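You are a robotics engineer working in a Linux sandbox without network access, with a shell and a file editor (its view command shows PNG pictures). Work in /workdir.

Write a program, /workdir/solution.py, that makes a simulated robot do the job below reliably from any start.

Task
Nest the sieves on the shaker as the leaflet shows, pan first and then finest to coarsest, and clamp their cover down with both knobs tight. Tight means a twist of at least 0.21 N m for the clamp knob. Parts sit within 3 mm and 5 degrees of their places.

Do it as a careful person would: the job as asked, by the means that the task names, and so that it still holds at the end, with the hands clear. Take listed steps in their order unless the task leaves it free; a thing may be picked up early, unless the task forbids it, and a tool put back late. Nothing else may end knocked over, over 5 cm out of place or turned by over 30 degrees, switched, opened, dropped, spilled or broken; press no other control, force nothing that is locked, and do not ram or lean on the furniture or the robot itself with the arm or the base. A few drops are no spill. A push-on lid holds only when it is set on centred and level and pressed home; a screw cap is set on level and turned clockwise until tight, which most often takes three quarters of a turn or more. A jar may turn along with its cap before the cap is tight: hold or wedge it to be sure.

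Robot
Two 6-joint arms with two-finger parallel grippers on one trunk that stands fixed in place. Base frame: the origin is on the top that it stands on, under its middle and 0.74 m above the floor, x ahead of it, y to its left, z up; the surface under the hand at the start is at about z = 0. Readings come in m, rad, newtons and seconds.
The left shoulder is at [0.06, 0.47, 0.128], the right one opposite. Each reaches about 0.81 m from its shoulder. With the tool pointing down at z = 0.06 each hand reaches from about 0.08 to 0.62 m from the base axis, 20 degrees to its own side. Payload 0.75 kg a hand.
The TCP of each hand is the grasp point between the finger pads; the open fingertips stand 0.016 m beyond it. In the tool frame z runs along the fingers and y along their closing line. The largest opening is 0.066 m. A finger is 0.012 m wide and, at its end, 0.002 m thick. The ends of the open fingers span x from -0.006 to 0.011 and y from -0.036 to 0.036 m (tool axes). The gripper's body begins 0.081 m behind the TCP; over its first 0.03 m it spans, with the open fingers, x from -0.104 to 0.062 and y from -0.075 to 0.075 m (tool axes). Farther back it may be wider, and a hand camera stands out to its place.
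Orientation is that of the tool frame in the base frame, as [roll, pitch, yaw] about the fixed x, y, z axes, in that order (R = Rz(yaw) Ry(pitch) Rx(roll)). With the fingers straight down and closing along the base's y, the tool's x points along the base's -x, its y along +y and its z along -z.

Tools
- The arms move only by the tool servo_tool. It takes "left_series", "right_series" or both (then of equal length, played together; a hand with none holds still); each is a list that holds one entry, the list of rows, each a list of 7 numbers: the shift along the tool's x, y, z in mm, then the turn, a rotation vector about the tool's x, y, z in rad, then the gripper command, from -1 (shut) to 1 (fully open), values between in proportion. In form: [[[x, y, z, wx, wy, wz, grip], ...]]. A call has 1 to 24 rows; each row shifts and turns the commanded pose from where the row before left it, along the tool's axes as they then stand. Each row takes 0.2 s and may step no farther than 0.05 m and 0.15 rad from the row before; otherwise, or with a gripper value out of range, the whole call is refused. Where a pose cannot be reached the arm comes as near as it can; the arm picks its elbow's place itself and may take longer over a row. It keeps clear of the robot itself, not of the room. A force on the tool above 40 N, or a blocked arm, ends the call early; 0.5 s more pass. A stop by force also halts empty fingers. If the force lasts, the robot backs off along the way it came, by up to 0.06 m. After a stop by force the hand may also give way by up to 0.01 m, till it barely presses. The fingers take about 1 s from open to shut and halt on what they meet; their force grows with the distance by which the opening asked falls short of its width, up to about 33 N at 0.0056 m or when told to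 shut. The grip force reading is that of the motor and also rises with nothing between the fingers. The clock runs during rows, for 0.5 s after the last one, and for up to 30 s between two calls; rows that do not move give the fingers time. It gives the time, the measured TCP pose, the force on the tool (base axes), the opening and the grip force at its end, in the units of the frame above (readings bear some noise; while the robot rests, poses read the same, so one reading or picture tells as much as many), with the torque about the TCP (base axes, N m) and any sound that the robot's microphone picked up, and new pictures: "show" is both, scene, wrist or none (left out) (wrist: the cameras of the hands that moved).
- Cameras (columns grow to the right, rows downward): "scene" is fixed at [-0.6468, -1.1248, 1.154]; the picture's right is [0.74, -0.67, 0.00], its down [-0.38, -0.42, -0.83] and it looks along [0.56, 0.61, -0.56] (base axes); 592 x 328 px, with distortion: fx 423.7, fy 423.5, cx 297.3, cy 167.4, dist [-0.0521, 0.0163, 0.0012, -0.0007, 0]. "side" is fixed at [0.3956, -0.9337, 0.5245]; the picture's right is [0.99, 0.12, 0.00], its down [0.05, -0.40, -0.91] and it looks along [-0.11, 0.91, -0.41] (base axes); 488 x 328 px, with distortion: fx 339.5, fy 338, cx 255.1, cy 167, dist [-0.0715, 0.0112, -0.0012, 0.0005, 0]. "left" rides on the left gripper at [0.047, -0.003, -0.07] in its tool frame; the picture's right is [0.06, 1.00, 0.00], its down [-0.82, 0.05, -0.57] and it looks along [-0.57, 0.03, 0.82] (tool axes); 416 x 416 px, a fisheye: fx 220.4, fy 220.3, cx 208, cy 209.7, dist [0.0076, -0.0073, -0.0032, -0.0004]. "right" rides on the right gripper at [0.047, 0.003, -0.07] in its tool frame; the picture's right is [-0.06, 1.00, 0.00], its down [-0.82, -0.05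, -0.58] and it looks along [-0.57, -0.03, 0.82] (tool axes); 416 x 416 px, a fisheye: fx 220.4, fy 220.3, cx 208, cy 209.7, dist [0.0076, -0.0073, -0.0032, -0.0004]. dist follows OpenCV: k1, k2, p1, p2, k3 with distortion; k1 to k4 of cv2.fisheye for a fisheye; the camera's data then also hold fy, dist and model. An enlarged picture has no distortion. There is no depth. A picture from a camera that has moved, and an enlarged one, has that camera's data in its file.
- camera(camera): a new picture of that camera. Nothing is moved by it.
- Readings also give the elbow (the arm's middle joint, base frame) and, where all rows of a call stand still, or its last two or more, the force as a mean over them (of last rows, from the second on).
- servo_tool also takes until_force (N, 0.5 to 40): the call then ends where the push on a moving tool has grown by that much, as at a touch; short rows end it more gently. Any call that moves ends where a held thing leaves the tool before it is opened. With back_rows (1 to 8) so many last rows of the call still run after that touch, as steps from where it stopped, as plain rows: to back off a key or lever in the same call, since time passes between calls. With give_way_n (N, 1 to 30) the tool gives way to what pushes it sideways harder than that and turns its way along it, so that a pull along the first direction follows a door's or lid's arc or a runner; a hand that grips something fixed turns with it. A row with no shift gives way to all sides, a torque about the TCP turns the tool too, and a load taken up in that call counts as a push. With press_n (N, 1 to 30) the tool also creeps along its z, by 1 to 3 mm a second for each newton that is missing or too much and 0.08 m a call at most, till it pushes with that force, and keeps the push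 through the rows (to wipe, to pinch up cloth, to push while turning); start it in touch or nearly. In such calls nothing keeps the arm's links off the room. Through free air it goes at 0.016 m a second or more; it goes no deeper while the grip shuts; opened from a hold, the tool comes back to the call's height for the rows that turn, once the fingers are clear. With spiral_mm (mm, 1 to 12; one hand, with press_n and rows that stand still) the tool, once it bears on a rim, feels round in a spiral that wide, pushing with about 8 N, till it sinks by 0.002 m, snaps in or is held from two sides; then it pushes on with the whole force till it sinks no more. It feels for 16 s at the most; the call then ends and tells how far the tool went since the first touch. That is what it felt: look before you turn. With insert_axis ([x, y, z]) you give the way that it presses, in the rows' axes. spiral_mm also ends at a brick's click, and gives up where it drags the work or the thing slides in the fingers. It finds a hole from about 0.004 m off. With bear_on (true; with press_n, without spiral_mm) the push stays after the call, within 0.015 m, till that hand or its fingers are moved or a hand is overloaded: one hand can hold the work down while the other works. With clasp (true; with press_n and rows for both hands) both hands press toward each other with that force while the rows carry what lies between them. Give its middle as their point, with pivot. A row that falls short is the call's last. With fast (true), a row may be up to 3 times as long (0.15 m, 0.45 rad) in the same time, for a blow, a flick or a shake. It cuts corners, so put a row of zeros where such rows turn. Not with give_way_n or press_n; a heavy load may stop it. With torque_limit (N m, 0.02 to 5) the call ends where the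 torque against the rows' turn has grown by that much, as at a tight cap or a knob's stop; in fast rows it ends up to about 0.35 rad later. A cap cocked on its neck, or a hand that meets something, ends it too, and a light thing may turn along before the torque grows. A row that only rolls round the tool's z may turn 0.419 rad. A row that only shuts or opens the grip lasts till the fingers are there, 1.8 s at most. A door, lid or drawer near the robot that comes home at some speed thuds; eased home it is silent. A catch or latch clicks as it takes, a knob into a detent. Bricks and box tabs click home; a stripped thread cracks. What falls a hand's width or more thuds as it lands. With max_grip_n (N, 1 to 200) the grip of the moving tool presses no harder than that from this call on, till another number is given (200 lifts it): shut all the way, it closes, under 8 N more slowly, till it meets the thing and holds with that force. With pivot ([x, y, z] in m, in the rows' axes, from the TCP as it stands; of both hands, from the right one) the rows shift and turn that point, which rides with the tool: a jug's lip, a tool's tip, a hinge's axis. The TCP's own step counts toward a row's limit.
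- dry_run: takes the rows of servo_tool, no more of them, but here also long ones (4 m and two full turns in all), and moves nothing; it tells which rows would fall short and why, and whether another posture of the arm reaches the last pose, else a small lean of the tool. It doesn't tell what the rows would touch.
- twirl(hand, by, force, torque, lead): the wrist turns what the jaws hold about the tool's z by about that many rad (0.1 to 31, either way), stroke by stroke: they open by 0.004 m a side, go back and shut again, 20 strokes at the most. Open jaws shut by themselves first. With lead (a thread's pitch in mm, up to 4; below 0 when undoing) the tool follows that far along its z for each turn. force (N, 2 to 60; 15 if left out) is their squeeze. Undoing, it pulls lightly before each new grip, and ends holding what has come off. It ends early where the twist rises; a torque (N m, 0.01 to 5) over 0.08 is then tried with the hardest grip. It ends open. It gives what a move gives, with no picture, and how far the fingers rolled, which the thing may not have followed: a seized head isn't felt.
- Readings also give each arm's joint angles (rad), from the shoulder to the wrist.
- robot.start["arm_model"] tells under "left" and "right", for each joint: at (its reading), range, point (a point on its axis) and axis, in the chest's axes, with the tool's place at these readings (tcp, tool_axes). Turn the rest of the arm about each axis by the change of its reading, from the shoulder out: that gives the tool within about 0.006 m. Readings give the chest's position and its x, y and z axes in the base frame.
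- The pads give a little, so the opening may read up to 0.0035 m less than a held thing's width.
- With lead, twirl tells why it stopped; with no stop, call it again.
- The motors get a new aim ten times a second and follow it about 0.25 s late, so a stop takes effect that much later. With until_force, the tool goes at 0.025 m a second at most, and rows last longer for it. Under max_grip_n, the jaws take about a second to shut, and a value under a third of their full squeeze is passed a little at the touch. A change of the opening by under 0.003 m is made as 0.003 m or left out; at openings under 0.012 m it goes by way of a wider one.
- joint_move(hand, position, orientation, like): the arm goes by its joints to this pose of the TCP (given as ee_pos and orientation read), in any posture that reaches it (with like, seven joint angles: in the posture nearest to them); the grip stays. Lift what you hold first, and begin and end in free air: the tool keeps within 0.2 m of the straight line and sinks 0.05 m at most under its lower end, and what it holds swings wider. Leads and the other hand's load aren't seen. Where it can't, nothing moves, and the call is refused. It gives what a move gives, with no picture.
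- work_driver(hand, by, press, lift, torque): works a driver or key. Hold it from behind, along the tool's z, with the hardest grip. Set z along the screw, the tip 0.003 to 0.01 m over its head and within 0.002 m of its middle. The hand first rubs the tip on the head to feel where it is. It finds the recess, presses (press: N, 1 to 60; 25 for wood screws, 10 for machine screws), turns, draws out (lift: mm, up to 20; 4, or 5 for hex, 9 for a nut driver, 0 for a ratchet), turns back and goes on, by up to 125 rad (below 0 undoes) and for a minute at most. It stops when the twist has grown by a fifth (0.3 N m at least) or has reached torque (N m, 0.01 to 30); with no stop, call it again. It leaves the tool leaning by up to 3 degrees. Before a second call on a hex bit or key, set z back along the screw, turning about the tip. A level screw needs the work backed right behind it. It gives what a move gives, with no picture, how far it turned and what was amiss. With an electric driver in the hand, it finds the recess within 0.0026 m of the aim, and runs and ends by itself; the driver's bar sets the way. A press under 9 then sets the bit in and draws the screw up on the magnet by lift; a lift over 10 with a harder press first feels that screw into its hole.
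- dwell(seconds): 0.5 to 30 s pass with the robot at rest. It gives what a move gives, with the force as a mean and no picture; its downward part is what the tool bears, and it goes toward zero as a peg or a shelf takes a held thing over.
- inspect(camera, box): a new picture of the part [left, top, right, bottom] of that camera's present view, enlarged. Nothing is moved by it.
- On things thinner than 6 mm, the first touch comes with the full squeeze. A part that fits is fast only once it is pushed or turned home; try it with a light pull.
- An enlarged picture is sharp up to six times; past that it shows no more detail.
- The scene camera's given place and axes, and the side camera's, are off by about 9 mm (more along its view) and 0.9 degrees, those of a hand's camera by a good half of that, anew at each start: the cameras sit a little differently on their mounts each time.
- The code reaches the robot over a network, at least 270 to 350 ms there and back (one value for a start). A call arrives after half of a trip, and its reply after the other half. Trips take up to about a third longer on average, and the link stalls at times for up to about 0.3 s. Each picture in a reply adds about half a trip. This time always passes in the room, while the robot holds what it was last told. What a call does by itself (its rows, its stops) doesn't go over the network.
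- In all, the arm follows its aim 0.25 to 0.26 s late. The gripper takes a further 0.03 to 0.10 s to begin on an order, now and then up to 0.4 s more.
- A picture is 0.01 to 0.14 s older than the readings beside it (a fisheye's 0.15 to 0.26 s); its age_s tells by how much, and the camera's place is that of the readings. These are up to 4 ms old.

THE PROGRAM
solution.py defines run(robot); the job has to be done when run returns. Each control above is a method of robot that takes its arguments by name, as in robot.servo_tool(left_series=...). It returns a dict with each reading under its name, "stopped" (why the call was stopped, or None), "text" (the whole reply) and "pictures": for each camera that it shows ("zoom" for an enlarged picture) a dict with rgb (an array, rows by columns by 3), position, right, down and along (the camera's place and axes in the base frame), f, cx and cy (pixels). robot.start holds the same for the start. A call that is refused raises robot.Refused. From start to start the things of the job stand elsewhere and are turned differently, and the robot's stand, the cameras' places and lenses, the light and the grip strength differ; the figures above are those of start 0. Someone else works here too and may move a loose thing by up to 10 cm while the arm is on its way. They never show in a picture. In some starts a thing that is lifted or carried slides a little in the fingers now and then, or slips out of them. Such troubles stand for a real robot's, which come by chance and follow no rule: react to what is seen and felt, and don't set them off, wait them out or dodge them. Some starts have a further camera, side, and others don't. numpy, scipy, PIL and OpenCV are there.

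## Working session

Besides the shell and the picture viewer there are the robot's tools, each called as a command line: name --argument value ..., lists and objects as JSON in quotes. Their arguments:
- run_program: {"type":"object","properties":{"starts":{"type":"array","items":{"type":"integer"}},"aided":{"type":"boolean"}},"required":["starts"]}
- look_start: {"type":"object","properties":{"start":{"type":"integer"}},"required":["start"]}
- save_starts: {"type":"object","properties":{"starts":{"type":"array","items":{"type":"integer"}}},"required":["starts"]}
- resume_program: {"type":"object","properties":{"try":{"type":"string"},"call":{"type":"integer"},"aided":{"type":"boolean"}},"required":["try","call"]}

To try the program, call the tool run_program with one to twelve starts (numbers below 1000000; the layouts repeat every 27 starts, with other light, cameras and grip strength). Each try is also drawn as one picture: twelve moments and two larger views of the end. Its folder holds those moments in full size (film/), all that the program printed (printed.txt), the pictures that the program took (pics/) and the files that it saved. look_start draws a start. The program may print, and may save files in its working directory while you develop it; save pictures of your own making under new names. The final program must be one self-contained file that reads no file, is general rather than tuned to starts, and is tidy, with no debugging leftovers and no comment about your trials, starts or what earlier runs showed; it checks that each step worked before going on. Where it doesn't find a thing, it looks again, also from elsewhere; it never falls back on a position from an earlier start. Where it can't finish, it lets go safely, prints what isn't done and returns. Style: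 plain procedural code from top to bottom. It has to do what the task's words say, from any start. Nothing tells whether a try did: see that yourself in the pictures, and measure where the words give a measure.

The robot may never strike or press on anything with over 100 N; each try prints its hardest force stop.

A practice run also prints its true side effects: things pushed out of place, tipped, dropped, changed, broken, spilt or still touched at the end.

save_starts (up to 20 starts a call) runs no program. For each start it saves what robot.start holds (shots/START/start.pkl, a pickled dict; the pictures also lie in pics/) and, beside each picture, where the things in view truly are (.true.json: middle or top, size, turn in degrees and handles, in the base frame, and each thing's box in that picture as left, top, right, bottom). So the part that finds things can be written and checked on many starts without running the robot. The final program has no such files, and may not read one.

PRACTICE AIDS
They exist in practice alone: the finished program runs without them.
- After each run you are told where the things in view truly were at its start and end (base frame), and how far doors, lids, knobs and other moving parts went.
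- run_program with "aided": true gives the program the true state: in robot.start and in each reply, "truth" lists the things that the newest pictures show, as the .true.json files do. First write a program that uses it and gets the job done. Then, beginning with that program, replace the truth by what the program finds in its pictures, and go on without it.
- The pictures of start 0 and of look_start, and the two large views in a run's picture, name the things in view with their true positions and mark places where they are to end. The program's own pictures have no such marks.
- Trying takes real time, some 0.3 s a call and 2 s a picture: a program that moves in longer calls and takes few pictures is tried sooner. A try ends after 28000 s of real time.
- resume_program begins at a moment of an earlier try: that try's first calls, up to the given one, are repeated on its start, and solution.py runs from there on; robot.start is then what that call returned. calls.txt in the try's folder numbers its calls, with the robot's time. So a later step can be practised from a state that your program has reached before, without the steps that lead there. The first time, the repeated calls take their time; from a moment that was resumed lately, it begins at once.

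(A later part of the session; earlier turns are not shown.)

```bash
cd /workdir; cat src/h_job.py; cat dev/rec.py dev/full.py
```

```text
# ---------------------------------------------------------------- the nest

NEST = ("pan",) + SIEVES + ("cover",)
# The height of each part's bottom above the table when it is in place.
LEVEL = dict(zip(NEST, 0.0655 + 0.022 * np.arange(7) + [0, 0, 0, 0, 0, 0, 0.004]), bar=0.2105)


def look_back(cell, hand, name):
    """Measure a thing that the hand has just let go of."""
    set_opening(cell, hand, OPEN)
    view = snapshot(cell, hand)
    seen = refit([view], cell.errors, cell.things[name], UNSURE)
    if seen["match"] < SEEN:
        views = []
        for q in viewpoints(cell, hand, cell.things[name]["p"], 2, 0.22, 0.6, [name]):
            travel(cell, hand, q)
            views.append(snapshot(cell, hand))
        seen = refit(views + [view], cell.errors, cell.things[name], 2.5 * UNSURE, 60)
    log("   placed", name, ((seen["p"] - cell.things["shaker"]["p"]) * 1e3).round(1), "lean %.1f" % np.degrees(lean(seen)), round(seen["match"], 2), seen["count"])
    keep(cell, [view], [seen])
    if seen["match"] < SEEN:
        forget(cell, name)
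        raise Trouble(f"the {name} is not where it was set")
    cell.things[name] = seen
    return seen


def seat_in_nest(cell, hand, goal):
    """Lower a part into the one below, aimed by what the same picture shows of both, and centre it on the shaker."""
    name = cell.arm[hand].load["name"]
    below = cell.things[(("shaker",) + NEST)[NEST.index(name)]]
    middle, R = carry(cell, hand, goal, 0.028)
    for attempt in range(5):
        view = hidden_by(measure_load(cell, hand), cell.errors, load_pose(cell, hand))
        seen = refit([view], cell.errors, below, np.diag([0.002, 0.002, 0.0015, 1e-4, 1e-4, 1e-4]), 6)
        shift = (seen["p"] - below["p"]) * (seen["match"] > 0.35)
        mouth = np.append((below["p"] + shift)[:2], middle[2] + shift[2])
        inward = (middle + shift / 2 - mouth) * [1, 1, 0]
        inward /= max(1, np.linalg.norm(inward) / 0.0015)
        stray = cell.random.normal(size=3) * [0.0006, 0.0006, 0] * min(attempt, 2)
        log("   below", (shift * 1e3).round(1), round(seen["match"], 2), seen["count"], "mouth", ((mouth - middle) * 1e3).round(1), "inward", (inward * 1e3).round(1))
        lower_to(cell, hand, mouth + inward / 3 + stray + 0.0125 * UP, R, 0.005, 0.0009)
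        log("   above", ((load_pose(cell, hand)["p"] - mouth) * 1e3).round(1))
        lower_to(cell, hand, mouth + inward + 0.002 * UP, R, 0.003)
        measure_load(cell, hand)
        log("   down", ((load_pose(cell, hand)["p"] - mouth) * 1e3).round(1), "lean %.1f" % np.degrees(lean(load_pose(cell, hand))), cell.arm[hand].force)
        if load_pose(cell, hand)["p"][2] < mouth[2] + 0.0075:
            lower_to(cell, hand, mouth + inward + 0.0015 * UP, R, 0.003, 0.0008, height=0.0013)
        log("   centred", ((load_pose(cell, hand)["p"] - mouth) * 1e3).round(1))
        if load_pose(cell, hand)["p"][2] < mouth[2] + (0.003 if name == "cover" else 0.004):
            release(cell, hand)
            seen = look_back(cell, hand, name)
            if lean(seen) < 0.045 and seen["p"][2] < mouth[2] + 0.0035 and np.linalg.norm((seen["p"] - middle)[:2]) < 0.0028:
                seen.update(p=np.append(seen["p"][:2], middle[2]), R=goal[1])
                return True
            return False
        rise(cell, hand, 0.022)
    raise Trouble(f"the {name} does not go into the nest")


# ---------------------------------------------------------------- the clamp

def feel_down(cell, hand):
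    """Press the load down and feel round in a spiral till it drops over the rod."""
    arm = cell.arm[hand]
    down = forward(hand, arm.aim)[1].T @ -UP
    send(cell, hand, [arm.aim] * 5, press_n=8, spiral_mm=5, insert_axis=down.tolist())
    arm.lost = True
    log("   spiral", [(k, v) for k, v in cell.robot.last.items() if "touch" in k], cell.robot.last["stopped"])


def bar_ends(cell, hand):
    bar = load_pose(cell, hand)
    return bar["p"][2] + np.array([1, -1]) * ROD_APART * bar["R"][2, 0]


def seat_bar(cell, hand, goal):
    """Thread the bar over both rods and down onto the cover."""
    p, R = carry(cell, hand, goal, ROD_TOP + 0.01 - goal[0][2])
    top = np.append(p[:2], ROD_TOP)
    for twist in (0, 0.008, -0.008, 0.016, -0.016):
        measure_load(cell, hand)
        lower_to(cell, hand, top + 0.004 * UP, rz(twist) @ R, 0.003, 0.001, lean=0.015)
        log("   above", ((load_pose(cell, hand)["p"] - top) * 1e3).round(1), bar_ends(cell, hand))
        feel_down(cell, hand)
        measure_load(cell, hand)
        log("   down", ((load_pose(cell, hand)["p"] - p) * 1e3).round(1), bar_ends(cell, hand))
        if bar_ends(cell, hand).max() < ROD_TOP - 0.008:
            if bar_ends(cell, hand).mean() > p[2] + 0.004:
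                lower_to(cell, hand, np.append(load_pose(cell, hand)["p"][:2], p[2]), rz(twist) @ R, 0.003)
            release(cell, hand)
            seen = look_back(cell, hand, "bar")
            if lean(seen) > 0.06 or seen["p"][2] > p[2] + 0.004:
                return False
            seen.update(p=p, R=R)
            return True
        lower_to(cell, hand, np.append(load_pose(cell, hand)["p"][:2], ROD_TOP + 0.01), R, 0.003)
    raise Trouble("the bar does not go over the rods")


THREAD_START, PITCH = 0.2295, 0.00125


def seat_knob(cell, hand, goal):
    """Slide a knob over its rod, down to where the thread begins."""
    name = cell.arm[hand].load["name"]
    p, R = carry(cell, hand, goal, ROD_TOP + 0.012 - THREAD_START)
    for _ in range(3):
        view = hidden_by(measure_load(cell, hand), cell.errors, load_pose(cell, hand))
        shift = bar_shift(cell, view, p)
        top = np.append((p + shift)[:2], ROD_TOP + shift[2])
        lower_to(cell, hand, top + 0.004 * UP, R, 0.003, 0.0009, lean=0.02)
        log("   above", ((load_pose(cell, hand)["p"] - top) * 1e3).round(1))
        lower_to(cell, hand, top - 0.012 * UP, R, 0.003)
        log("   down", ((load_pose(cell, hand)["p"] - top) * 1e3).round(1))
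        if load_pose(cell, hand)["p"][2] > top[2] - 0.006:
            lower_to(cell, hand, top + 0.003 * UP, R, 0.003)
            feel_down(cell, hand)
        measure_load(cell, hand)
        knob = load_pose(cell, hand)
        log("   on", ((knob["p"] - top) * 1e3).round(1), "lean %.1f" % np.degrees(lean(knob)))
        if knob["p"][2] < top[2] - 0.007 and np.linalg.norm((knob["p"] - top)[:2]) < 0.006:
            release(cell, hand)
            knob = look_back(cell, hand, name)
            if knob["p"][2] > top[2] - 0.005 or np.linalg.norm((knob["p"] - top)[:2]) > 0.005:
                return False
            knob.update(p=np.append(p[:2], THREAD_START), R=goal[1])
            return True
        rise(cell, hand, top[2] + 0.012 - knob["p"][2])
    raise Trouble("the knob does not go over its rod")


def bar_shift(cell, view, point):
    """By how much a view shows a point that is fixed to the bar off its known place."""
    bar = cell.things["bar"]
    seen = refit([view], cell.errors, bar, np.diag([0.002, 0.002, 0.002, 0.01, 0.01, 0.005]), 6)
    shift = seen["p"] + seen["R"] @ bar["R"].T @ (point - bar["p"]) - point
    log("   bar", (shift * 1e3).round(1), round(seen["match"], 2), seen["count"])
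    keep(cell, [view], [seen])
    return shift * (seen["match"] > 0.35)


def wrench(cell, name):
    """How to turn a knob on its rod: the hand, its tilt, and the headings at which a stroke begins and ends."""
    yaws, best = np.radians(np.arange(0, 360, 5)), (0,)
    for hand in HANDS:
        for tilt in TILTS[TILTS > 0.3]:
            R = leaning(yaws, tilt + 0 * yaws)
            point = np.append(cell.things[name]["p"][:2], LEVEL["bar"] + 0.012) + GRIPS["knob"][0][0]
            merits = ease(cell, hand, name, point - R @ PAD, R, 0.012) * (1 - 0.8 * abs(tilt - 0.55))
            for steps in (9, 18, 27):
                worst = np.min([np.roll(merits, k) for k in range(steps + 1)], 0)
                merit = worst.max() * steps ** 0.8
                if merit > best[0]:
                    best = merit, hand, tilt, yaws[worst.argmax()], yaws[worst.argmax()] - yaws[steps]
    if best[0] <= 0:
        raise Trouble("the knob is out of reach")
    log("wrench", name, best[:2], np.degrees(best[2:]), "call", cell.robot.n)
    return SimpleNamespace(name=name, **dict(zip(("hand", "tilt", "start", "end"), best[1:])))


def arc(cell, way, a, b, sink=0.0):
    """The true joint angles that swing the hand round its knob from one heading to another."""
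    R = leaning(np.linspace(a, b, 30), np.full(30, way.tilt))
    point = cell.things[way.name]["p"] + GRIPS["knob"][0][0] - np.linspace(0, sink, 30)[:, None] * UP
    return inverse(way.hand, point - R @ PAD, R)


def measure_gap(cell, way):
    """Measure where the knob between the open fingers is. Gives its height above the bar."""
    view, knob = snapshot(cell, way.hand), cell.things[way.name]
    views = [unmasked(view), unmasked(close_up(cell, view, knob["p"] + 0.012 * UP, 0.026))]
    seen = refit(views, cell.errors, knob, np.diag([0.002, 0.002, 0.003, 0.004, 0.004, 1e-4]))
    keep(cell, views[1:], [seen])
    if seen["match"] < SEEN:
        raise Trouble("the knob is not seen on its rod")
    knob["p"] = seen["p"]
    top = np.append(seen["p"][:2], cell.things["bar"]["p"][2] + 0.012)
    gap = (seen["p"] - top - bar_shift(cell, hidden_by(view, cell.errors, seen), top))[2]
    log("   gap %.2f" % (gap * 1e3), ((seen["p"] - cell.things["shaker"]["p"]) * 1e3).round(1), round(seen["match"], 2))
    return gap


def reach_knob(cell, way):
    """Put the open fingers round a knob, ready for a stroke."""
    hand, arm = way.hand, cell.arm[way.hand]
    p, R = forward(hand, arc(cell, way, way.start, way.start)[0])
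    arm.opening = OPEN
    travel(cell, hand, inverse(hand, p + 0.022 * UP, R))
    line(cell, hand, p, R, 0.006)


def swing_back(cell, way, yaw):
    """Open the fingers and swing them back to the start of a stroke."""
    cell.arm[way.hand].opening = GRIPS["knob"][1]
    follow(cell, way.hand, [arc(cell, way, yaw, way.start)], 0.036)


def twist(cell, way):
    """The torque about the knob's axis against tightening, as the hand reads it."""
    arm = cell.arm[way.hand]
    return (arm.torque + np.cross(tool(cell, way.hand)[0] - cell.things[way.name]["p"], arm.force))[2]


def present_yaw(cell, way):
    return way.start + wrap(heading(tool(cell, way.hand)[1][:, 2]) - way.start + 1) - 1


def run_down(cell, way, leave):
    """Spin a knob down till this gap is left under it, or it bears on the bar."""
    hand, arm, stroke = way.hand, cell.arm[way.hand], way.start - way.end
    drop, gap = PITCH * stroke / (2 * np.pi), measure_gap(cell, way)
    for _ in range(14):
        count = min(int((gap - leave) / drop + 0.5), int(0.003 / drop))
        if count <= 0:
            return
        swing_back(cell, way, way.start)
        for _ in range(count):
            arm.opening = 0
            free = follow(cell, hand, [arc(cell, way, way.start, way.end, 0.002)], 0.036, torque_limit=0.3)
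            log("      stroke", free, "%.2f" % twist(cell, way), arm.width, truth_of(cell))
            if not free:
                set_opening(cell, hand, GRIPS["knob"][1])
            swing_back(cell, way, present_yaw(cell, way))
            if not free:
                break
            cell.things[way.name]["p"] = cell.things[way.name]["p"] - drop * UP
        gap = measure_gap(cell, way)
        if not free and gap < 0.001:
            return
    raise Trouble("the knob does not run down its thread")


TIGHT = 0.34


def tighten(cell, way):
    """Turn a knob in small steps till the twist shows it tight. Gives how far it went."""
    hand, arm, went, step = way.hand, cell.arm[way.hand], 0.0, np.radians(7.5)
    follow(cell, hand, [arc(cell, way, way.start, way.start - 3 * step)], 0.036)
    swing_back(cell, way, way.start - 3 * step)
    for _ in range(10):
        idle, arm.opening, seen = -twist(cell, way), 0, []
        for yaw in np.arange(way.start, way.end + step / 2, -step):
            follow(cell, hand, [arc(cell, way, yaw, yaw - step)], 0.02)
            went += step
            seen.append((round(float(twist(cell, way) - idle), 2), arm.width))
            if twist(cell, way) - idle > TIGHT:
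                log("   tight", "idle %.2f" % idle, seen, truth_of(cell))
                set_opening(cell, hand, GRIPS["knob"][1])
                return went
        log("   loose", "idle %.2f" % idle, seen, truth_of(cell))
        swing_back(cell, way, way.end)
    raise Trouble("the knob does not get tight")


def run_knob(cell, name, leave):
    way = wrench(cell, name)
    reach_knob(cell, way)
    run_down(cell, way, leave)
    rise(cell, way.hand, 0.025)
    return True


def tighten_knobs(cell):
    """Tighten the knobs in turn, till one that was tight before still is."""
    ways = [wrench(cell, name) for name in KNOBS[::-1]]
    for count, way in enumerate(ways * 4):
        reach_knob(cell, way)
        if measure_gap(cell, way) > 0.0025:
            run_down(cell, way, 0)
        went = tighten(cell, way)
        rise(cell, way.hand, 0.025)
        if count >= 2 and went < 0.5:
            return True
    return False


# ---------------------------------------------------------------- the job

def find_things(cell):
    cell.things.clear()
    cell.missing.clear()
    study_shaker(cell, survey(cell))
    find_missing(cell)
    if cell.things[KNOBS[0]]["p"][1] > cell.things[KNOBS[1]]["p"][1]:
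        cell.things.update({a: dict(cell.things[b], name=a) for a, b in (KNOBS, KNOBS[::-1])})
    return True


def place_of(cell, name):
    """The pose at which a part is to be let go."""
    shaker = cell.things["shaker"]
    if name in KNOBS:
        return shaker["p"] + shaker["R"] @ [0, (2 * KNOBS.index(name) - 1) * ROD_APART, THREAD_START], shaker["R"]
    return shaker["p"] + LEVEL[name] * UP, shaker["R"] @ rz(np.pi / 2)


def fetch_knobs(cell):
    """Move a knob into the open now if the nest and the bar would stand between it and the hands."""
    find_missing(cell)
    later = SimpleNamespace(**dict(vars(cell), things={"shaker": cell.things["shaker"]}))
    for name in ("red", "bar"):
        later.things[name] = dict(zip(("p", "R"), place_of(cell, name)))
    for name in KNOBS:
        there = pose(cell.things[name])
        if access(later, name, there).max() < min(0.003, 0.7 * access(cell, name, there).max()):
            move_aside(cell, name, cell.things["shaker"]["p"])
    return True


def put(cell, name, seat):
    return bring(cell, name, place_of(cell, name), seat)


# The first knob stops short of the bar, since one knob alone would tip it.
STEPS = ([("find the parts", find_things, ()), ("get the knobs within reach", fetch_knobs, ())]
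         + [(f"nest the {name}", put, (name, seat_in_nest)) for name in NEST]
         + [("lay the bar", put, ("bar", seat_bar))] + [(f"put on {name}", put, (name, seat_knob)) for name in KNOBS]
         + [(f"run down {name}", run_knob, (name, gap)) for name, gap in zip(KNOBS, (0.0008, 0))]
         + [("tighten the knobs", tighten_knobs, ())])


def insist(cell, tries, step, *arguments):
    """Try a step till it tells that it is done; after trouble, get clear first. Gives what is still amiss, if any."""
    amiss, troubled = "it did not come right", False
    for _ in range(tries):
        try:
            if troubled:
                recover(cell)
                troubled = False
            if step(cell, *arguments):
                return None
        except (Trouble, cell.robot.Refused) as trouble:
            log("TROUBLE", trouble, "call", cell.robot.n)
            amiss, troubled = str(trouble), True
    return amiss


def stand_clear(cell):
    if any(arm.load or arm.opening < OPEN for arm in cell.arm.values()):
        recover(cell)
    for hand in HANDS:
        park(cell, hand)
    return True


def new_cell(robot):
    """All that is known about the robot and the things round it."""
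    cell = SimpleNamespace(robot=robot, things={}, missing={}, tint={}, random=np.random.default_rng(0),
                           errors={hand: np.zeros(12) for hand in HANDS},
                           mount={hand: camera_mount(robot.start, hand) for hand in HANDS},
                           arm={hand: SimpleNamespace(opening=OPEN, sent=OPEN, load=None, lost=True, parked=True)
                                for hand in HANDS})
    note(cell, robot.start)
    return cell


def work(cell, first=0):
    for k, (title, step, arguments) in list(enumerate(STEPS))[first:]:
        amiss = insist(cell, 8, step, *arguments)
        if amiss:
            print(f"Not done: {', '.join(entry[0] for entry in STEPS[k:])} ({amiss}).")
            break
        save(cell, k)
    else:
        print("The nest is clamped and both knobs are tight.")
    amiss = insist(cell, 5, stand_clear)
    if amiss:
        print(f"Not done: take the hands clear ({amiss}).")

# ---- dev only
import pickle, os, sys, time
np.set_printoptions(precision=4, suppress=True, linewidth=200)
LOG=open("log.txt","a") if os.path.exists(".link") else sys.stdout
def log(*a): print(*a,file=LOG,flush=True)
def _pack(r):
    r=dict(r);r.pop("text",None);r["pictures"]={k:dict(v,rgb=cv2.imencode(".png",v["rgb"])[1]) for k,v in (r.get("pictures") or {}).items()};return r
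def _unpack(r):
    r=dict(r);r["pictures"]={k:dict(v,rgb=cv2.imdecode(v["rgb"],1)) for k,v in r["pictures"].items()};return r
class Rec:
    def __init__(s,robot):
        s.robot=robot;s.start=robot.start;s.Refused=robot.Refused;s.f=open("calls.pkl","wb");s.n=0;s.put("start",{},robot.start)
    def put(s,n,k,r): pickle.dump((n,k,r if isinstance(r,str) else _pack(r)),s.f);s.f.flush();s.last=r
    def __getattr__(s,n):
        def call(**k):
            s.n+=1
            try: r=getattr(s.robot,n)(**k)
            except s.Refused as e: s.put(n,k,str(e));log("REFUSED",n,e);raise
            s.put(n,k,r)
            for l in (r.get('text') or '').split('\n'):
                if any(w in l for w in ('sound','thud','crack','click','heard')): log('SOUND call',s.n,l[:200])
            if r.get("stopped"): log("call",s.n,"stopped:",r["stopped"])
            return r
        return call
def calls(d):
    f=open(d+"/calls.pkl","rb");o=[]
    while True:
        try: o.append(pickle.load(f))
        except EOFError: return o
class End(BaseException): pass
class Replay:
    class Refused(Exception): pass
    def __init__(s,d): s.c=calls(d);s.start=_unpack(s.c[0][2]);s.n=0;s.last=s.start
    def __getattr__(s,n):
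        def call(**k):
            s.n+=1
            if s.n>=len(s.c) or s.c[s.n][0]!=n: raise End(s.n,n)
            if isinstance(s.c[s.n][2],str): raise s.Refused(s.c[s.n][2])
            s.last=_unpack(s.c[s.n][2]);return s.last
        return call
def save(cell,tag):
    d=dict(vars(cell));r=d.pop('robot');d['views']=[{k:v for k,v in w.items() if k not in('F','open')} for w in d.get('views',[])]
    pickle.dump(d,open(f'cell_{tag}.pkl','wb'));log('SAVED',tag,'call',r.n+getattr(cell,'n0',0),'clock',r.last.get('clock'))
def restore(path,robot,dev=False):
    cell=SimpleNamespace(**pickle.load(open(path,'rb')));cell.robot=robot
    if dev:
        for v in cell.views: develop(v,cell.tint[v['hand']])
    return cell
def drawn(view,errors,things,k=2,w=1.5):
    im=cv2.resize(view['rgb'],None,fx=k,fy=k,interpolation=cv2.INTER_CUBIC).copy();place,axes=eye(view,errors[view['hand']])
    for t in things:
        if not shows(view,place,axes,t): continue
        ww=window_for(view,w);P,_,off,clear,ins=measure(view,place,axes,t,ww)
        for u,o,c,i in zip(lens(view,(P-place)@axes),off,clear,ins):
            if i: cv2.circle(im,tuple(np.int32(np.clip(((u+0.5)*k-0.5)*16,-1e6,1e6))),20,(0,255,255) if c>0.3 and abs(o)<ww else (255,0,255),-1,cv2.LINE_AA,4)
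    return im
KEPT=[0]
def keep(cell,views,things):
    for v in views:
        KEPT[0]+=1;cv2.imwrite(f'k{KEPT[0]:03d}_{things[0]["name"].replace(" ","")}.jpg',drawn(v,cell.errors,things)[...,::-1])
        pickle.dump(({k:x for k,x in v.items() if k not in('F','open')},things,dict(cell.errors),cell.tint),open(f'k{KEPT[0]:03d}.pkl','wb'))
    t=[(x['name'][-5:],x['centre'],x.get('tilt')) for x in cell.robot.last.get('truth') or [] if x['centre'][2]>0.02 and 'leaf' not in x['name']]
    log('      k',KEPT[0],'call',cell.robot.n,t[-1:] if t else '',DEBUG.pop('settle',''))
DEBUG={}
def truth_of(cell):
    return [(x['name'][-4:],round(x['centre'][2]*1e3),x['yaw'],x.get('tilt')) for x in cell.robot.last.get('truth') or [] if ('knob' in x['name'] or 'bar' in x['name']) and x['centre'][2]>0.1]
def run(robot):
    work(new_cell(Rec(robot)))
```

```bash
cd /workdir; cat src/b_pic.py src/c_find.py src/d_fit.py
```

```text
# ---------------------------------------------------------------- pictures

# Direction of each colour in the plane (red - green, blue - green), and the least saturation that counts.
HUE = {"blue": (-0.32, 0.95, 0.24), "green": (-0.92, -0.39, 0.04), "yellow": (0.2, -0.98, 0.12),
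       "orange": (0.8, -0.6, 0.04), "red": (1.0, -0.03, 0.05), "bar": (-0.32, 0.95, 0.4)}


def camera_axes(picture):
    U, _, V = np.linalg.svd(np.array([picture["right"], picture["down"], picture["along"]]).T)
    return U @ V


def read_pose(reply, hand):
    turn = Rotation.from_euler("xyz", reply[hand + "_orientation"])
    return np.array(reply[hand + "_ee_pos"]), turn.as_matrix()


def camera_mount(start, hand):
    """The given place and axes of a hand's camera in its tool frame."""
    p, R = read_pose(start, hand)
    picture = start["pictures"][hand]
    return R.T @ (picture["position"] - p), R.T @ camera_axes(picture)


def make_view(hand, mount, picture):
    """A picture together with the joint readings at which it was taken."""
    R = camera_axes(picture) @ mount[1].T
    return dict(picture, hand=hand, mount=mount, wide=picture.get("model") == "fisheye",
                q=inverse(hand, picture["position"] - R @ mount[0], R))


def eye(view, errors):
    """True place and axes of a view's camera. errors: six joint offsets, mount shift, mount turn."""
    p, R = forward(view["hand"], view["q"] + errors[:6])
    return p + R @ (view["mount"][0] + errors[6:9]), R @ rot(errors[9:]) @ view["mount"][1]


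def lens(view, c):
    """Pixels of points given in the camera's axes."""
    if view["wide"]:
        r = np.hypot(c[..., 0], c[..., 1]) + 1e-12
        a = np.arctan2(r, c[..., 2])
        xy = c[..., :2] * (a * np.polyval([*view["dist"][::-1], 1], np.minimum(a * a, 1.7)) / r)[..., None]
    else:
        xy = c[..., :2] / np.maximum(c[..., 2:], 1e-3)
    return xy * [view["f"], view.get("fy", view["f"])] + [view["cx"], view["cy"]]


def sample(image, pixels):
    """Image values at pixels given as an array of rows by columns by 2; zero outside."""
    return cv2.remap(image, np.clip(pixels, -9, 9999).astype(np.float32), None, cv2.INTER_LINEAR)


def table_tint(views):
    """The colour of the table top, which fills most of these views."""
    rgb = np.concatenate([v["rgb"][30:160:3, 90:330:3].reshape(-1, 3) for v in views]).astype(np.float32) + 1
    rgb = rgb[rgb.mean(1) > 0.7 * np.median(rgb.mean(1))]
    return np.median(rgb / rgb.mean(1, keepdims=True), 0)


def develop(view, tint):
    """Add brightness and two colour channels, and a mask of what the dark robot does not cover."""
    rgb = cv2.GaussianBlur(view["rgb"].astype(np.float32), (0, 0), 0.6) / tint
    grey = rgb.mean(2)
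    level = np.percentile(grey, 75)
    scale = 0.7 * cv2.GaussianBlur(grey, (0, 0), 25) + 0.4 * level + 3
    view["F"] = np.dstack([grey, rgb[..., 0] - rgb[..., 1], rgb[..., 2] - rgb[..., 1]]) / scale[..., None]
    dark = (cv2.GaussianBlur(rgb, (0, 0), 1).max(2) < 0.45 * level) & (np.ptp(rgb, axis=2) < 0.2 * level)
    dark = cv2.morphologyEx(dark.astype(np.uint8), cv2.MORPH_OPEN, np.ones((5, 5), np.uint8))
    labels = cv2.connectedComponents(dark)[1]
    border = np.concatenate([labels[0], labels[-1], labels[:, 0], labels[:, -1]])
    robot = np.isin(labels, border[border > 0]).astype(np.uint8)
    robot[[0, -1]] = robot[:, [0, -1]] = 1
    view["open"] = 1 - cv2.dilate(robot, np.ones((7, 7), np.uint8)).astype(np.float32)
    return view


# ---------------------------------------------------------------- finding things

SIEVES = ("blue", "green", "yellow", "orange", "red")
CELL = 0.003
GRID = np.stack(np.meshgrid(np.arange(-0.12, 0.78, CELL), np.arange(-0.63, 0.69, CELL), [0.0], indexing="ij"),
                -1)[:, :, 0].astype(np.float32)
KERNEL_X, KERNEL_Y = np.mgrid[-40:41, -40:41] * CELL
KERNEL_R = np.hypot(KERNEL_X, KERNEL_Y)


def overhead(view, errors, z):
    """A view mapped onto the level plane at height z, and how well it shows each cell."""
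    place, axes = eye(view, errors)
    ray = GRID + (z * UP - place).astype(np.float32)
    pixels = lens(view, ray @ axes.astype(np.float32))
    far = np.linalg.norm(ray, axis=2)
    good = np.clip((0.75 - far) / 0.15, 0, 1) * np.clip((-ray[..., 2] / far - 0.3) / 0.15, 0, 1)
    return sample(view["F"], pixels), sample(view["open"], pixels) * good


def hue_match(F, name):
    a, b, floor = HUE[name]
    toward, aside = F[..., 1] * a + F[..., 2] * b, np.abs(F[..., 1] * b - F[..., 2] * a)
    return np.clip(((toward - (2.6 if name in ("orange", "red") else 1) * aside) / (F[..., 0] + 0.2) - floor) / 0.15, 0, 1)


def edge_directions(F):
    """Edge directions as unit vectors of the doubled angle, shortened where the edge is faint."""
    gx, gy = cv2.Sobel(F, -1, 0, 1) / 8, cv2.Sobel(F, -1, 1, 0) / 8
    return np.dstack([(gx * gx - gy * gy).sum(2), 2 * (gx * gy).sum(2)]) / ((gx * gx + gy * gy).sum(2) + 4e-4)[..., None]


def blend(layers, channel):
    total = sum(np.atleast_3d(channel(F)) * weight[..., None] for F, weight in layers)
    return np.squeeze(total / (sum(weight for _, weight in layers) + 0.2)[..., None]).astype(np.float32)


def mean_over(image, region, weights=1.0):
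    return cv2.filter2D(image, -1, (region * weights / region.sum()).astype(np.float32), borderType=cv2.BORDER_CONSTANT)


def band(inner, outer):
    return (KERNEL_R >= inner) & (KERNEL_R < outer)


def circle_match(layers, radius):
    directions, a = blend(layers, edge_directions), 2 * np.arctan2(KERNEL_Y, KERNEL_X)
    ring = band(radius - 0.004, radius + 0.004)
    return mean_over(directions[..., 0], ring, np.cos(a)) + mean_over(directions[..., 1], ring, np.sin(a))


def darkness(F):
    return np.clip((0.5 - F[..., 0] - np.hypot(F[..., 1], F[..., 2]) / 2) / 0.2, 0, 1)


def chart(layers, kind):
    """For each cell, how much the layers look as if a thing of this kind stood there."""
    if kind in SIEVES:
        image = blend(layers, lambda F: hue_match(F, kind))
        halves = [mean_over(image, band(0.042, 0.056) & half) for half in
                  (KERNEL_X > 0, KERNEL_X < 0, KERNEL_Y > 0, KERNEL_Y < 0)]
        return (np.mean(halves, 0) + np.min(halves, 0)) / 2 - mean_over(image, band(0, 0.03) | band(0.068, 0.078))
    if kind == "bar":
        image, best = blend(layers, lambda F: hue_match(F, kind)), 0
        for a in np.arange(0, np.pi, np.pi / 16):
            along = np.abs(KERNEL_X * np.cos(a) + KERNEL_Y * np.sin(a))
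            across = np.abs(KERNEL_Y * np.cos(a) - KERNEL_X * np.sin(a))
            inside = (along < 0.096) & (across < 0.018)
            around = (along < 0.118) & (across < 0.04) & ~inside
            best = np.maximum(best, mean_over(image, inside | around, np.where(inside, 2.7, -1.3)))
        return best
    if kind == "knob":
        image = blend(layers, darkness)
        return mean_over(image, band(0, 0.015)) - mean_over(image, band(0.023, 0.035))
    if kind == "shaker":
        return circle_match(layers, 0.0505)
    knob = np.clip(mean_over(blend(layers, darkness), band(0, 0.01)) / 0.4, 0, 1)
    return circle_match(layers, 0.0495) * (knob if kind == "cover" else 1 - knob)


CHART_HEIGHT = {"bar": 0.008, "cover": 0.008, "knob": 0.014, "pan": 0.029, "shaker": 0.071}


def peaks(score, count, apart=0.02):
    """The highest cells of a chart, best first, with their values."""
    found, score = [], score.copy()
    for _ in range(count):
        cell = np.unravel_index(score.argmax(), score.shape)
        found.append((GRID[cell].astype(float), score[cell]))
        score[np.linalg.norm(GRID - GRID[cell], axis=2) < apart] = -1
    return found


ERROR_SPREAD = np.array([0.05] * 6 + [0.006] * 3 + [0.009] * 3)


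def rough_errors(views):
    """First estimate of both arms' errors, from the middles of the coloured things in single views."""
    names, marks = SIEVES + ("bar",), []
    for view in views:
        layers = [overhead(view, np.zeros(12), 0.018)]
        place, axes = eye(view, np.zeros(12))
        for k, name in enumerate(names):
            spot, value = peaks(chart(layers, name), 1)[0]
            if value > (0.5 if name == "bar" else 0.12):
                marks.append((view, k, spot, lens(view, (spot + 0.018 * UP - place) @ axes)))
    spots = [np.median([m[2][:2] for m in marks if m[1] == k] or [(0, 0)], 0) for k in range(len(names))]

    def misfit(x):
        out = [x[:24] / np.tile(ERROR_SPREAD, 2) * 0.5]
        for view, k, _, pixel in marks:
            place, axes = eye(view, x[:24].reshape(2, 12)[HANDS.index(view["hand"])])
            point = np.append(x[24:].reshape(-1, 2)[k], 0.008 if names[k] == "bar" else 0.018)
            out.append((lens(view, (point - place) @ axes) - pixel) / 3)
        return np.concatenate(out)

    x = np.concatenate([np.zeros(24), *spots])
    for loss in ("soft_l1", "cauchy"):
        x = least_squares(misfit, x, loss=loss, x_scale=0.02, max_nfev=25).x
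    return dict(zip(HANDS, x[:24].reshape(2, 12)))


# ---------------------------------------------------------------- fitting edges

PLAIN, COLOUR, DARK = 0, 1, 2
# Circular edges in mm: radius, height, what marks the edge, the way to the marked side (outward, upward),
# and the range in which it shows, as the cosine between the outward direction and the way to the camera.
CIRCLES = {
    "sieve": [(51.0, 30.0, PLAIN, (1, 0), -1, 0.03), (47.1, 26.6, COLOUR, (0, -1), -1, -0.08),
              (47.0, 29.0, PLAIN, (1, 0), 0.1, 1), (50.3, 26.7, COLOUR, (0, -1), 0.2, 1),
              (50.3, 11.9, COLOUR, (0, 1), 0.2, 1), (46.7, 11.5, COLOUR, (0, 1), -0.85, -0.15),
              (50.4, 7.0, PLAIN, (1, 0), 0.2, 1)],
    "pan": [(50.9, 30.1, PLAIN, (1, 0), -1, 0.03), (47.7, 30.3, PLAIN, (1, 0), 0.1, 1),
            (46.8, 29.2, PLAIN, (1, 0), -1, -0.1), (50.8, 8.1, PLAIN, (1, 0), 0.1, 1)],
    "cover": [(51.0, 8.8, PLAIN, (1, 0), -1, 0), (50.9, 5.1, PLAIN, (1, 0), 0.05, 1),
              (8.9, 9.4, DARK, (-1, 0), 0.1, 1), (8.8, 25.8, DARK, (-1, 0), -1, -0.05)],
    "knob": [(14.2, 8.0, DARK, (-1, 0), 0, 1), (14.3, 19.4, DARK, (-1, 0), -1, 0)],
    "near knob": [(14.6, 7.7, DARK, (-1, 0), 0.2, 1), (12.9, 21.0, DARK, (-1, 0), -1, -0.2),
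                  (4.2, 21.0, DARK, (-1, 0), -1, 1), (8.3, 0.0, PLAIN, (1, 0), 0.5, 1)],
    "shaker": [(54.0, 73.0, PLAIN, (1, 0), -1, 0), (47.0, 73.0, PLAIN, (1, 0), -1, 1),
               (54.0, 65.0, PLAIN, (1, 0), 0.2, 1)],
    "bar": [],
}
ROD_APART, ROD_RADIUS, ROD_TOP = 0.08, 0.004, 0.24
# Half length, half width, bottom and top.
SLABS = {"bar": (0.0957, 0.018, 0.0, 0.012), "shaker": (0.062, 0.094, 0.055, 0.065)}


def kind_of(name):
    return "sieve" if name in SIEVES else name.split()[0]


def outline(name, camera):
    """Edge points of a thing that show from a camera place, all in the thing's own axes.

    Each row holds the point, the edge's direction, the way to the marked side and the mark."""
    kind, rows = kind_of(name), []

    def add(points, tangents, toward, mark):
        edge = np.hstack([points, np.broadcast_to(tangents, points.shape), np.broadcast_to(toward, points.shape),
                          np.full((len(points), 1), mark)])
        if kind == "bar":
            swept = np.cumsum(np.linalg.norm(np.diff(unit(points - camera), axis=0), axis=1))
            edge = edge[np.unique(swept // 0.02, return_index=True)[1]]
        rows.append(edge)

    def circle(radius, middle, mark, toward, low, high):
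        a = np.linspace(0, 2 * np.pi, 60 if radius > 0.02 else 30, endpoint=False)
        out = np.stack([np.cos(a), np.sin(a), 0 * a], 1)
        ray = camera - middle - out * radius
        facing = (unit(ray) * out).sum(1)
        shown = (facing >= low) & (facing <= high)
        if kind == "sieve" and high < 0:
            at_rim = out * radius + ray * (0.03 - middle[2]) / ray[:, 2:].clip(1e-4)
            shown &= np.hypot(at_rim[:, 0], at_rim[:, 1]) < 0.0468
        out = out[shown]
        add(middle + out * radius, np.cross(UP, out), out * toward[0] + UP * toward[1], mark)

    for radius, z, *rest in CIRCLES["near knob" if kind == "knob" and np.linalg.norm(camera) < 0.125 else kind]:
        circle(radius / 1000, UP * z / 1000, *rest)
    if kind in SLABS:
        *half, bottom, top = SLABS[kind]
        for axis, sign in ((0, 1), (0, -1), (1, 1), (1, -1)):
            out, length = np.eye(3)[axis] * sign, half[1 - axis]
            count = int(length * (600 if kind == "bar" else 200)) + 5
            edge = out * half[axis] + np.outer(np.linspace(-0.9, 0.9, count) * length, np.cross(UP, out))
            near = camera @ out > half[axis]
            add(edge + UP * top, np.cross(UP, out), -out, PLAIN if near or kind == "shaker" else COLOUR)
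            if near and kind == "bar":
                add(edge + UP * bottom, np.cross(UP, out), UP, COLOUR)
    if kind == "bar":
        for x, radius in ((-ROD_APART, 0.0047), (0, 0.0113), (ROD_APART, 0.0047)):
            circle(radius, np.array([x, 0, 0.012]), PLAIN, (1, 0), -1, 1)
    if kind == "shaker":
        for y in (-ROD_APART, ROD_APART):
            foot = np.array([0, y, 0])
            for side in np.outer((1, -1), unit(np.cross(UP, camera - foot))):
                add(foot + side * ROD_RADIUS + np.outer(np.linspace(0.08, ROD_TOP - 0.006, 20), UP), UP, side, PLAIN)
    return np.vstack(rows)


def measure(view, place, axes, thing, window):
    """Compare a thing's outline with the edges within about window pixels of it in a view.

    Gives the outline's points, each one's pixel motion per metre, how far off the edge lies,
    how clear that edge is, and whether the point is in sight."""
    rows = outline(thing["name"], thing["R"].T @ (place - thing["p"]))
    points, to_camera = rows[:, :3] @ thing["R"].T + thing["p"], thing["R"].T @ axes
    c = (points - place) @ axes
    pixels = lens(view, c)
    motion = np.stack([(lens(view, c + step) - pixels) / 1e-5 for step in np.eye(3) * 1e-5], 2)
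    tangent = unit((motion @ (rows[:, 3:6] @ to_camera)[..., None])[..., 0])
    normal = tangent[:, ::-1] * [-1, 1]
    slope = (normal[:, None] @ motion)[:, 0]
    sign = np.where((slope * (rows[:, 6:9] @ to_camera)).sum(1) < 0, -1, 1)[:, None]
    normal, slope = normal * sign, slope * sign @ axes.T
    steps = np.arange(-np.ceil(2 * window) - 1, np.ceil(2 * window) + 1.1, 0.5)
    line = pixels[:, None] + normal[:, None] * steps[:, None]
    F = sum(sample(view["F"], line + tangent[:, None] * k) for k in (-1.2, 0, 1.2)) / 3
    change, mark = F[:, 2:] - F[:, :-2], rows[:, 9:]
    a, b, _ = HUE.get(thing["name"], (0, 0, 0))
    strength = np.where(mark == PLAIN, np.linalg.norm(change, axis=2),
                        np.where(mark == DARK, -change[..., 0], 1.5 * change[..., 1:] @ [a, b])).clip(0)
    before, at, after, steps = strength[:, :-2], strength[:, 1:-1], strength[:, 2:], steps[2:-2]
    merit = ((at >= before) & (at > after)) * np.sqrt(at) * np.exp(-0.5 * (steps / window) ** 2)
    best = np.arange(len(rows)), merit.argmax(1)
    before, at, after = before[best], at[best], after[best]
    off = steps[best[1]] + 0.25 * np.clip((before - after) / np.minimum(before - 2 * at + after, -1e-9), -1, 1)
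    in_sight = (sample(view["open"], pixels[None])[0] > 0.99) & (c[:, 2] > 0.01)
    return points, slope, off, at ** 2 / (at ** 2 + 0.03 ** 2) * (merit[best] > 0) * in_sight, in_sight


def shows(view, place, axes, thing):
    c = (thing["p"] + 0.02 * UP - place) @ axes
    far = np.linalg.norm(c)
    return c[2] > 0 and far < 0.6 and np.abs(lens(view, c) - view["cx"]).max() < view["cx"] + view["f"] * 0.12 / far


def window_for(view, window):
    return window if view["wide"] else max(window * view["f"] / 315, 1.2)


def weigh(view, off, clear, window):
    return clear / (1 + (off / window) ** 2) ** 2 * 0.3 * min(1, 600 / view["f"])


# How far a pose may be off its guess: each column is a likely shift and turn.
ON_TABLE = np.diag([0.02, 0.02, 1e-6, 1e-6, 1e-6, 0.3])


def calibrate(views, things, errors, windows):
    """Fit both arms' errors, and the places of things standing on the table, to the edges in the views."""
    size = 24 + 6 * len(things)
    spread = np.concatenate([ERROR_SPREAD, ERROR_SPREAD, np.tile(np.diag(ON_TABLE), len(things))])
    for window in windows:
        H, g = np.diag(spread ** -2.0), np.zeros(size)
        g[:24] = -np.concatenate([errors[h] for h in HANDS]) / spread[:24] ** 2
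        for view in views:
            x, first, wide = errors[view["hand"]], 12 * HANDS.index(view["hand"]), window_for(view, window)
            place, axes = eye(view, x)
            moved = [eye(view, x + step) for step in np.eye(12) * 1e-6]
            effect = np.array([[*(p - place), *rotvec(A @ axes.T)] for p, A in moved]).T / 1e-6
            for k, thing in enumerate(things):
                if shows(view, place, axes, thing):
                    points, slope, off, clear, _ = measure(view, place, axes, thing, wide)
                    J = np.zeros((len(off), size))
                    J[:, first:first + 12] = -np.hstack([slope, np.cross(points - place, slope)]) @ effect
                    J[:, 24 + 6 * k:30 + 6 * k] = np.hstack([slope, np.cross(points - thing["p"], slope)])
                    weighted = J.T * weigh(view, off, clear, wide)
                    H, g = H + weighted @ J, g + weighted @ off
        step = np.linalg.solve(H, g)
        for k, hand in enumerate(HANDS):
            errors[hand] = errors[hand] + step[12 * k:12 * k + 12]
        for thing, move in zip(things, step[24:].reshape(-1, 6)):
            thing.update(p=thing["p"] + move[:3], R=rot(move[3:]) @ thing["R"])


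def fit(views, errors, guess, windows, spread=ON_TABLE):
    """Fit one thing's pose to the views. spread tells how far shift and turn may be off the guess.

    The result also tells how many outline points were in sight and which share of them lay on an edge."""
    thing, moved, prior = dict(guess), np.zeros(6), np.linalg.inv(spread @ spread.T)
    eyes = [(view, *eye(view, errors[view["hand"]])) for view in views]
    for window in windows:
        H, g, hits, count = prior, -prior @ moved, 0, 0
        for view, place, axes in eyes:
            if shows(view, place, axes, thing):
                wide = window_for(view, window)
                points, slope, off, clear, in_sight = measure(view, place, axes, thing, wide)
                J = np.hstack([slope, np.cross(points - thing["p"], slope)])
                weighted = J.T * weigh(view, off, clear, wide)
                H, g = H + weighted @ J, g + weighted @ off
                hits, count = hits + clear @ np.exp(-0.5 * (off / (0.7 * wide)) ** 2), count + in_sight.sum()
        step = np.linalg.solve(H, g)
        moved += step
        thing.update(p=thing["p"] + step[:3], R=rot(step[3:]) @ thing["R"], match=hits / (count + 5), count=count)
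    return thing


def refit(views, errors, guess, spread, starts=18):
    """The best of several fits that begin at the guess and round it."""
    steps = np.random.default_rng(0).normal(size=(starts, 6)) @ spread.T * (np.arange(starts) > 0)[:, None]
    tries = [fit(views[:1], errors, dict(guess, p=guess["p"] + step[:3], R=rot(step[3:]) @ guess["R"]),
                 [14, 9, 6, 4, 3, 2][k % 3:], spread) for k, step in enumerate(steps)]
    return fit(views, errors, max(tries, key=lambda t: t["match"]), [3, 2, 2, 1.7], spread)


def hidden_by(view, errors, thing):
    """A copy of a view in which the part that a thing covers does not count."""
    place, axes = eye(view, errors[view["hand"]])
    points = outline(thing["name"], thing["R"].T @ (place - thing["p"]))[:, :3]
    points = np.vstack([points, points * [0.92, 0.92, 0]]) @ thing["R"].T + thing["p"]
    hull = cv2.convexHull(lens(view, (points - place) @ axes).clip(-2000, 2000).astype(np.int32))
    return dict(view, open=cv2.erode(cv2.fillConvexPoly(view["open"].copy(), hull, 0), np.ones((7, 7), np.uint8)))


def unmasked(view):
    """A copy of a view in which dark things that touch the fingers count."""
    return dict(view, open=np.pad(np.ones_like(view["open"][4:-4, 4:-4]), 4))


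def search(views, errors, name, free):
    """The best match for a thing on the table, among the cells marked free."""
    kind = name if name in SIEVES else kind_of(name)
    layers = [overhead(view, errors[view["hand"]], CHART_HEIGHT.get(kind, 0.019)) for view in views]
    found = []
    for spot, value in peaks(chart(layers, kind) * free, 3):
        turns = {"bar": np.arange(0, np.pi, 0.1), "shaker": np.arange(-0.7, 0.71, 0.05)}.get(kind, [0])
        tries = [fit(views, errors, dict(name=name, p=spot, R=rz(a)), [2.5]) for a in turns]
        thing = fit(views, errors, max(tries, key=lambda t: t["match"]), [3, 2.5, 2, 1.5, 1.2, 1.2])
        found.append(dict(thing, likeness=value))
    return max(found, key=lambda t: t["match"] * max(t["likeness"], 0) ** 0.5)


def uncovered(things):
    """The cells of the table that none of these things stands on."""
    free = np.ones(GRID.shape[:2], bool)
    for thing in things:
        local = np.abs((GRID - thing["p"]) @ thing["R"])
        if thing["name"] in SLABS:
            half = (0.1, 0.022) if thing["name"] == "bar" else (0.08, 0.11)
            free &= (local[..., :2] > half).any(2)
        else:
            free &= np.hypot(local[..., 0], local[..., 1]) > (0.025 if kind_of(thing["name"]) == "knob" else 0.06)
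    return free
```

```bash
cd /workdir; grep -v "^      k" runs/029_start4/log.txt | cut -c1-260 | head -70; cat dev/sh.py dev/ks.py
```

```text
survey bar [0.2219 0.1331] 0.85 0.67
survey blue [0.2277 0.4725] 0.26 0.53
survey green [ 0.3371 -0.1364] 0.42 0.71
survey yellow [0.4327 0.3838] 0.31 0.7
survey orange [ 0.3297 -0.3153] 0.24 0.81
survey red [0.2417 0.2996] 0.27 0.74
survey cover [0.3908 0.559 ] 0.65 0.79
survey pan [ 0.5029 -0.2577] 0.62 0.67
survey knob 1 [ 0.4931 -0.1422] 0.91 0.77
survey knob 2 [0.58   0.0552] 0.86 0.68
SAVED 0 call 80 clock None
knob 2 left merit 0.0010 tilt 35.0 stop None call 80
   hover knob 2 [ 0.7 -0.  -1.1] 0.61 30
call 86 stopped: stopped in row 3 (left hand): the arm was blocked (forearm on something outside); the commanded pose is now the measured one
TROUBLE the left arm fell short: stopped in row 3 (left hand): the arm was blocked (forearm on something outside); the commanded pose is now the measured one call 86
knob 2 left merit 0.0009 tilt 35.0 stop None call 90
   hover knob 2 [-0.1  0.4  0.3] 0.6 30
call 95 stopped: stopped in row 3 (left hand): the arm was blocked (forearm on something outside); the commanded pose is now the measured one
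TROUBLE the left arm fell short: stopped in row 3 (left hand): the arm was blocked (forearm on something outside); the commanded pose is now the measured one call 95
knob 2 left merit 0.0007 tilt 35.0 stop None call 99
   hover knob 2 [-0.3  0.5  0.7] 0.6 30
call 103 stopped: stopped in row 4 (left hand): the arm was blocked (forearm on something outside); the commanded pose is now the measured one
TROUBLE the left arm fell short: stopped in row 4 (left hand): the arm was blocked (forearm on something outside); the commanded pose is now the measured one call 103
knob 2 left merit 0.0010 tilt 35.0 stop None call 107
   hover knob 2 [0.1 0.1 0.4] 0.62 30
call 113 stopped: stopped in row 3 (left hand): the arm was blocked (forearm on something outside); the commanded pose is now the measured one
TROUBLE the left arm fell short: stopped in row 3 (left hand): the arm was blocked (forearm on something outside); the commanded pose is now the measured one call 113
knob 2 left merit 0.0010 tilt 35.0 stop None call 117
   hover knob 2 [ 0.4 -0.7 -0.8] 0.61 30
call 123 stopped: stopped in row 3 (left hand): the arm was blocked (forearm on something outside); the commanded pose is now the measured one
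TROUBLE the left arm fell short: stopped in row 3 (left hand): the arm was blocked (forearm on something outside); the commanded pose is now the measured one call 123
knob 2 left merit 0.0009 tilt 35.0 stop None call 127
   hover knob 2 [-0.3  0.4  0.5] 0.63 30
call 132 stopped: stopped in row 3 (left hand): the arm was blocked (forearm on something outside); the commanded pose is now the measured one
TROUBLE the left arm fell short: stopped in row 3 (left hand): the arm was blocked (forearm on something outside); the commanded pose is now the measured one call 132
knob 2 left merit 0.0009 tilt 35.0 stop None call 136
   hover knob 2 [-0.1  0.6  0.4] 0.61 30
call 142 stopped: stopped in row 3 (left hand): the arm was blocked; the commanded pose is now the measured one
TROUBLE the left arm fell short: stopped in row 3 (left hand): the arm was blocked; the commanded pose is now the measured one call 142
knob 2 left merit 0.0009 tilt 35.0 stop None call 146
   hover knob 2 [ 9.2  3.3 -0.6] 0.65 30
   load [ 2.4 -0.7  1.9] turn [-0.3 -0.2  1.8] 0.74 126 width 0.029
TROUBLE the knob 2 cannot be set there as it is held call 158
TROUBLE the knob 2 cannot be set there as it is held call 160
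TROUBLE the knob 2 cannot be set there as it is held call 162
TROUBLE the knob 2 cannot be set there as it is held call 164
TROUBLE the knob 2 cannot be set there as it is held call 166
TROUBLE the knob 2 cannot be set there as it is held call 168
# show calls: dir first last
exec(open('/workdir/dev/env.py').read())
C=calls(sys.argv[1]);a=int(sys.argv[2]);b=int(sys.argv[3]) if len(sys.argv)>3 else len(C)
for i in range(a if a>=0 else len(C)+a,b):
    n,k,r=C[i]
    if isinstance(r,str): print(i,n,'REFUSED',r);continue
    h=k.get('hand') or ('left' if 'left_series' in k else 'right')
    rows=k.get(h+'_series',[[]])[0]
    std=('ee_pos','orientation','force','wrist_torque','gripper_width','grasp_force','joint angles','elbow','mean force')
    ex={a:v for a,v in r.items() if not any(a==x+'_'+y for x in HANDS for y in std) and a not in('pictures','truth','clock','chest position','chest axes') and v is not None}
    print(i,n,h,len(rows),{a:v for a,v in k.items() if 'series' not in a and a not in('position','orientation','hand')},r.get('clock'),*[r.get(h+'_'+y) for y in('ee_pos','force','wrist_torque','gripper_width','grasp_force')],ex)
# contact sheet of kept pictures: dir cols size ids...  (r prefix = raw)
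import sys,glob,cv2,pickle
sys.path.insert(0,'/workdir/dev');from sheet import sheet
d=sys.argv[1];ims=[]
for a in sys.argv[4:]:
    if a[0]=='r': ims.append(pickle.load(open(f'{d}/k{int(a[1:]):03d}.pkl','rb'))[0]['rgb'])
    else: ims.append(cv2.imread(glob.glob(f'{d}/k{int(a):03d}_*.*g')[0])[...,::-1])
sheet(ims,'/workdir/v/a.png',int(sys.argv[2]),int(sys.argv[3]),sys.argv[4:])
```

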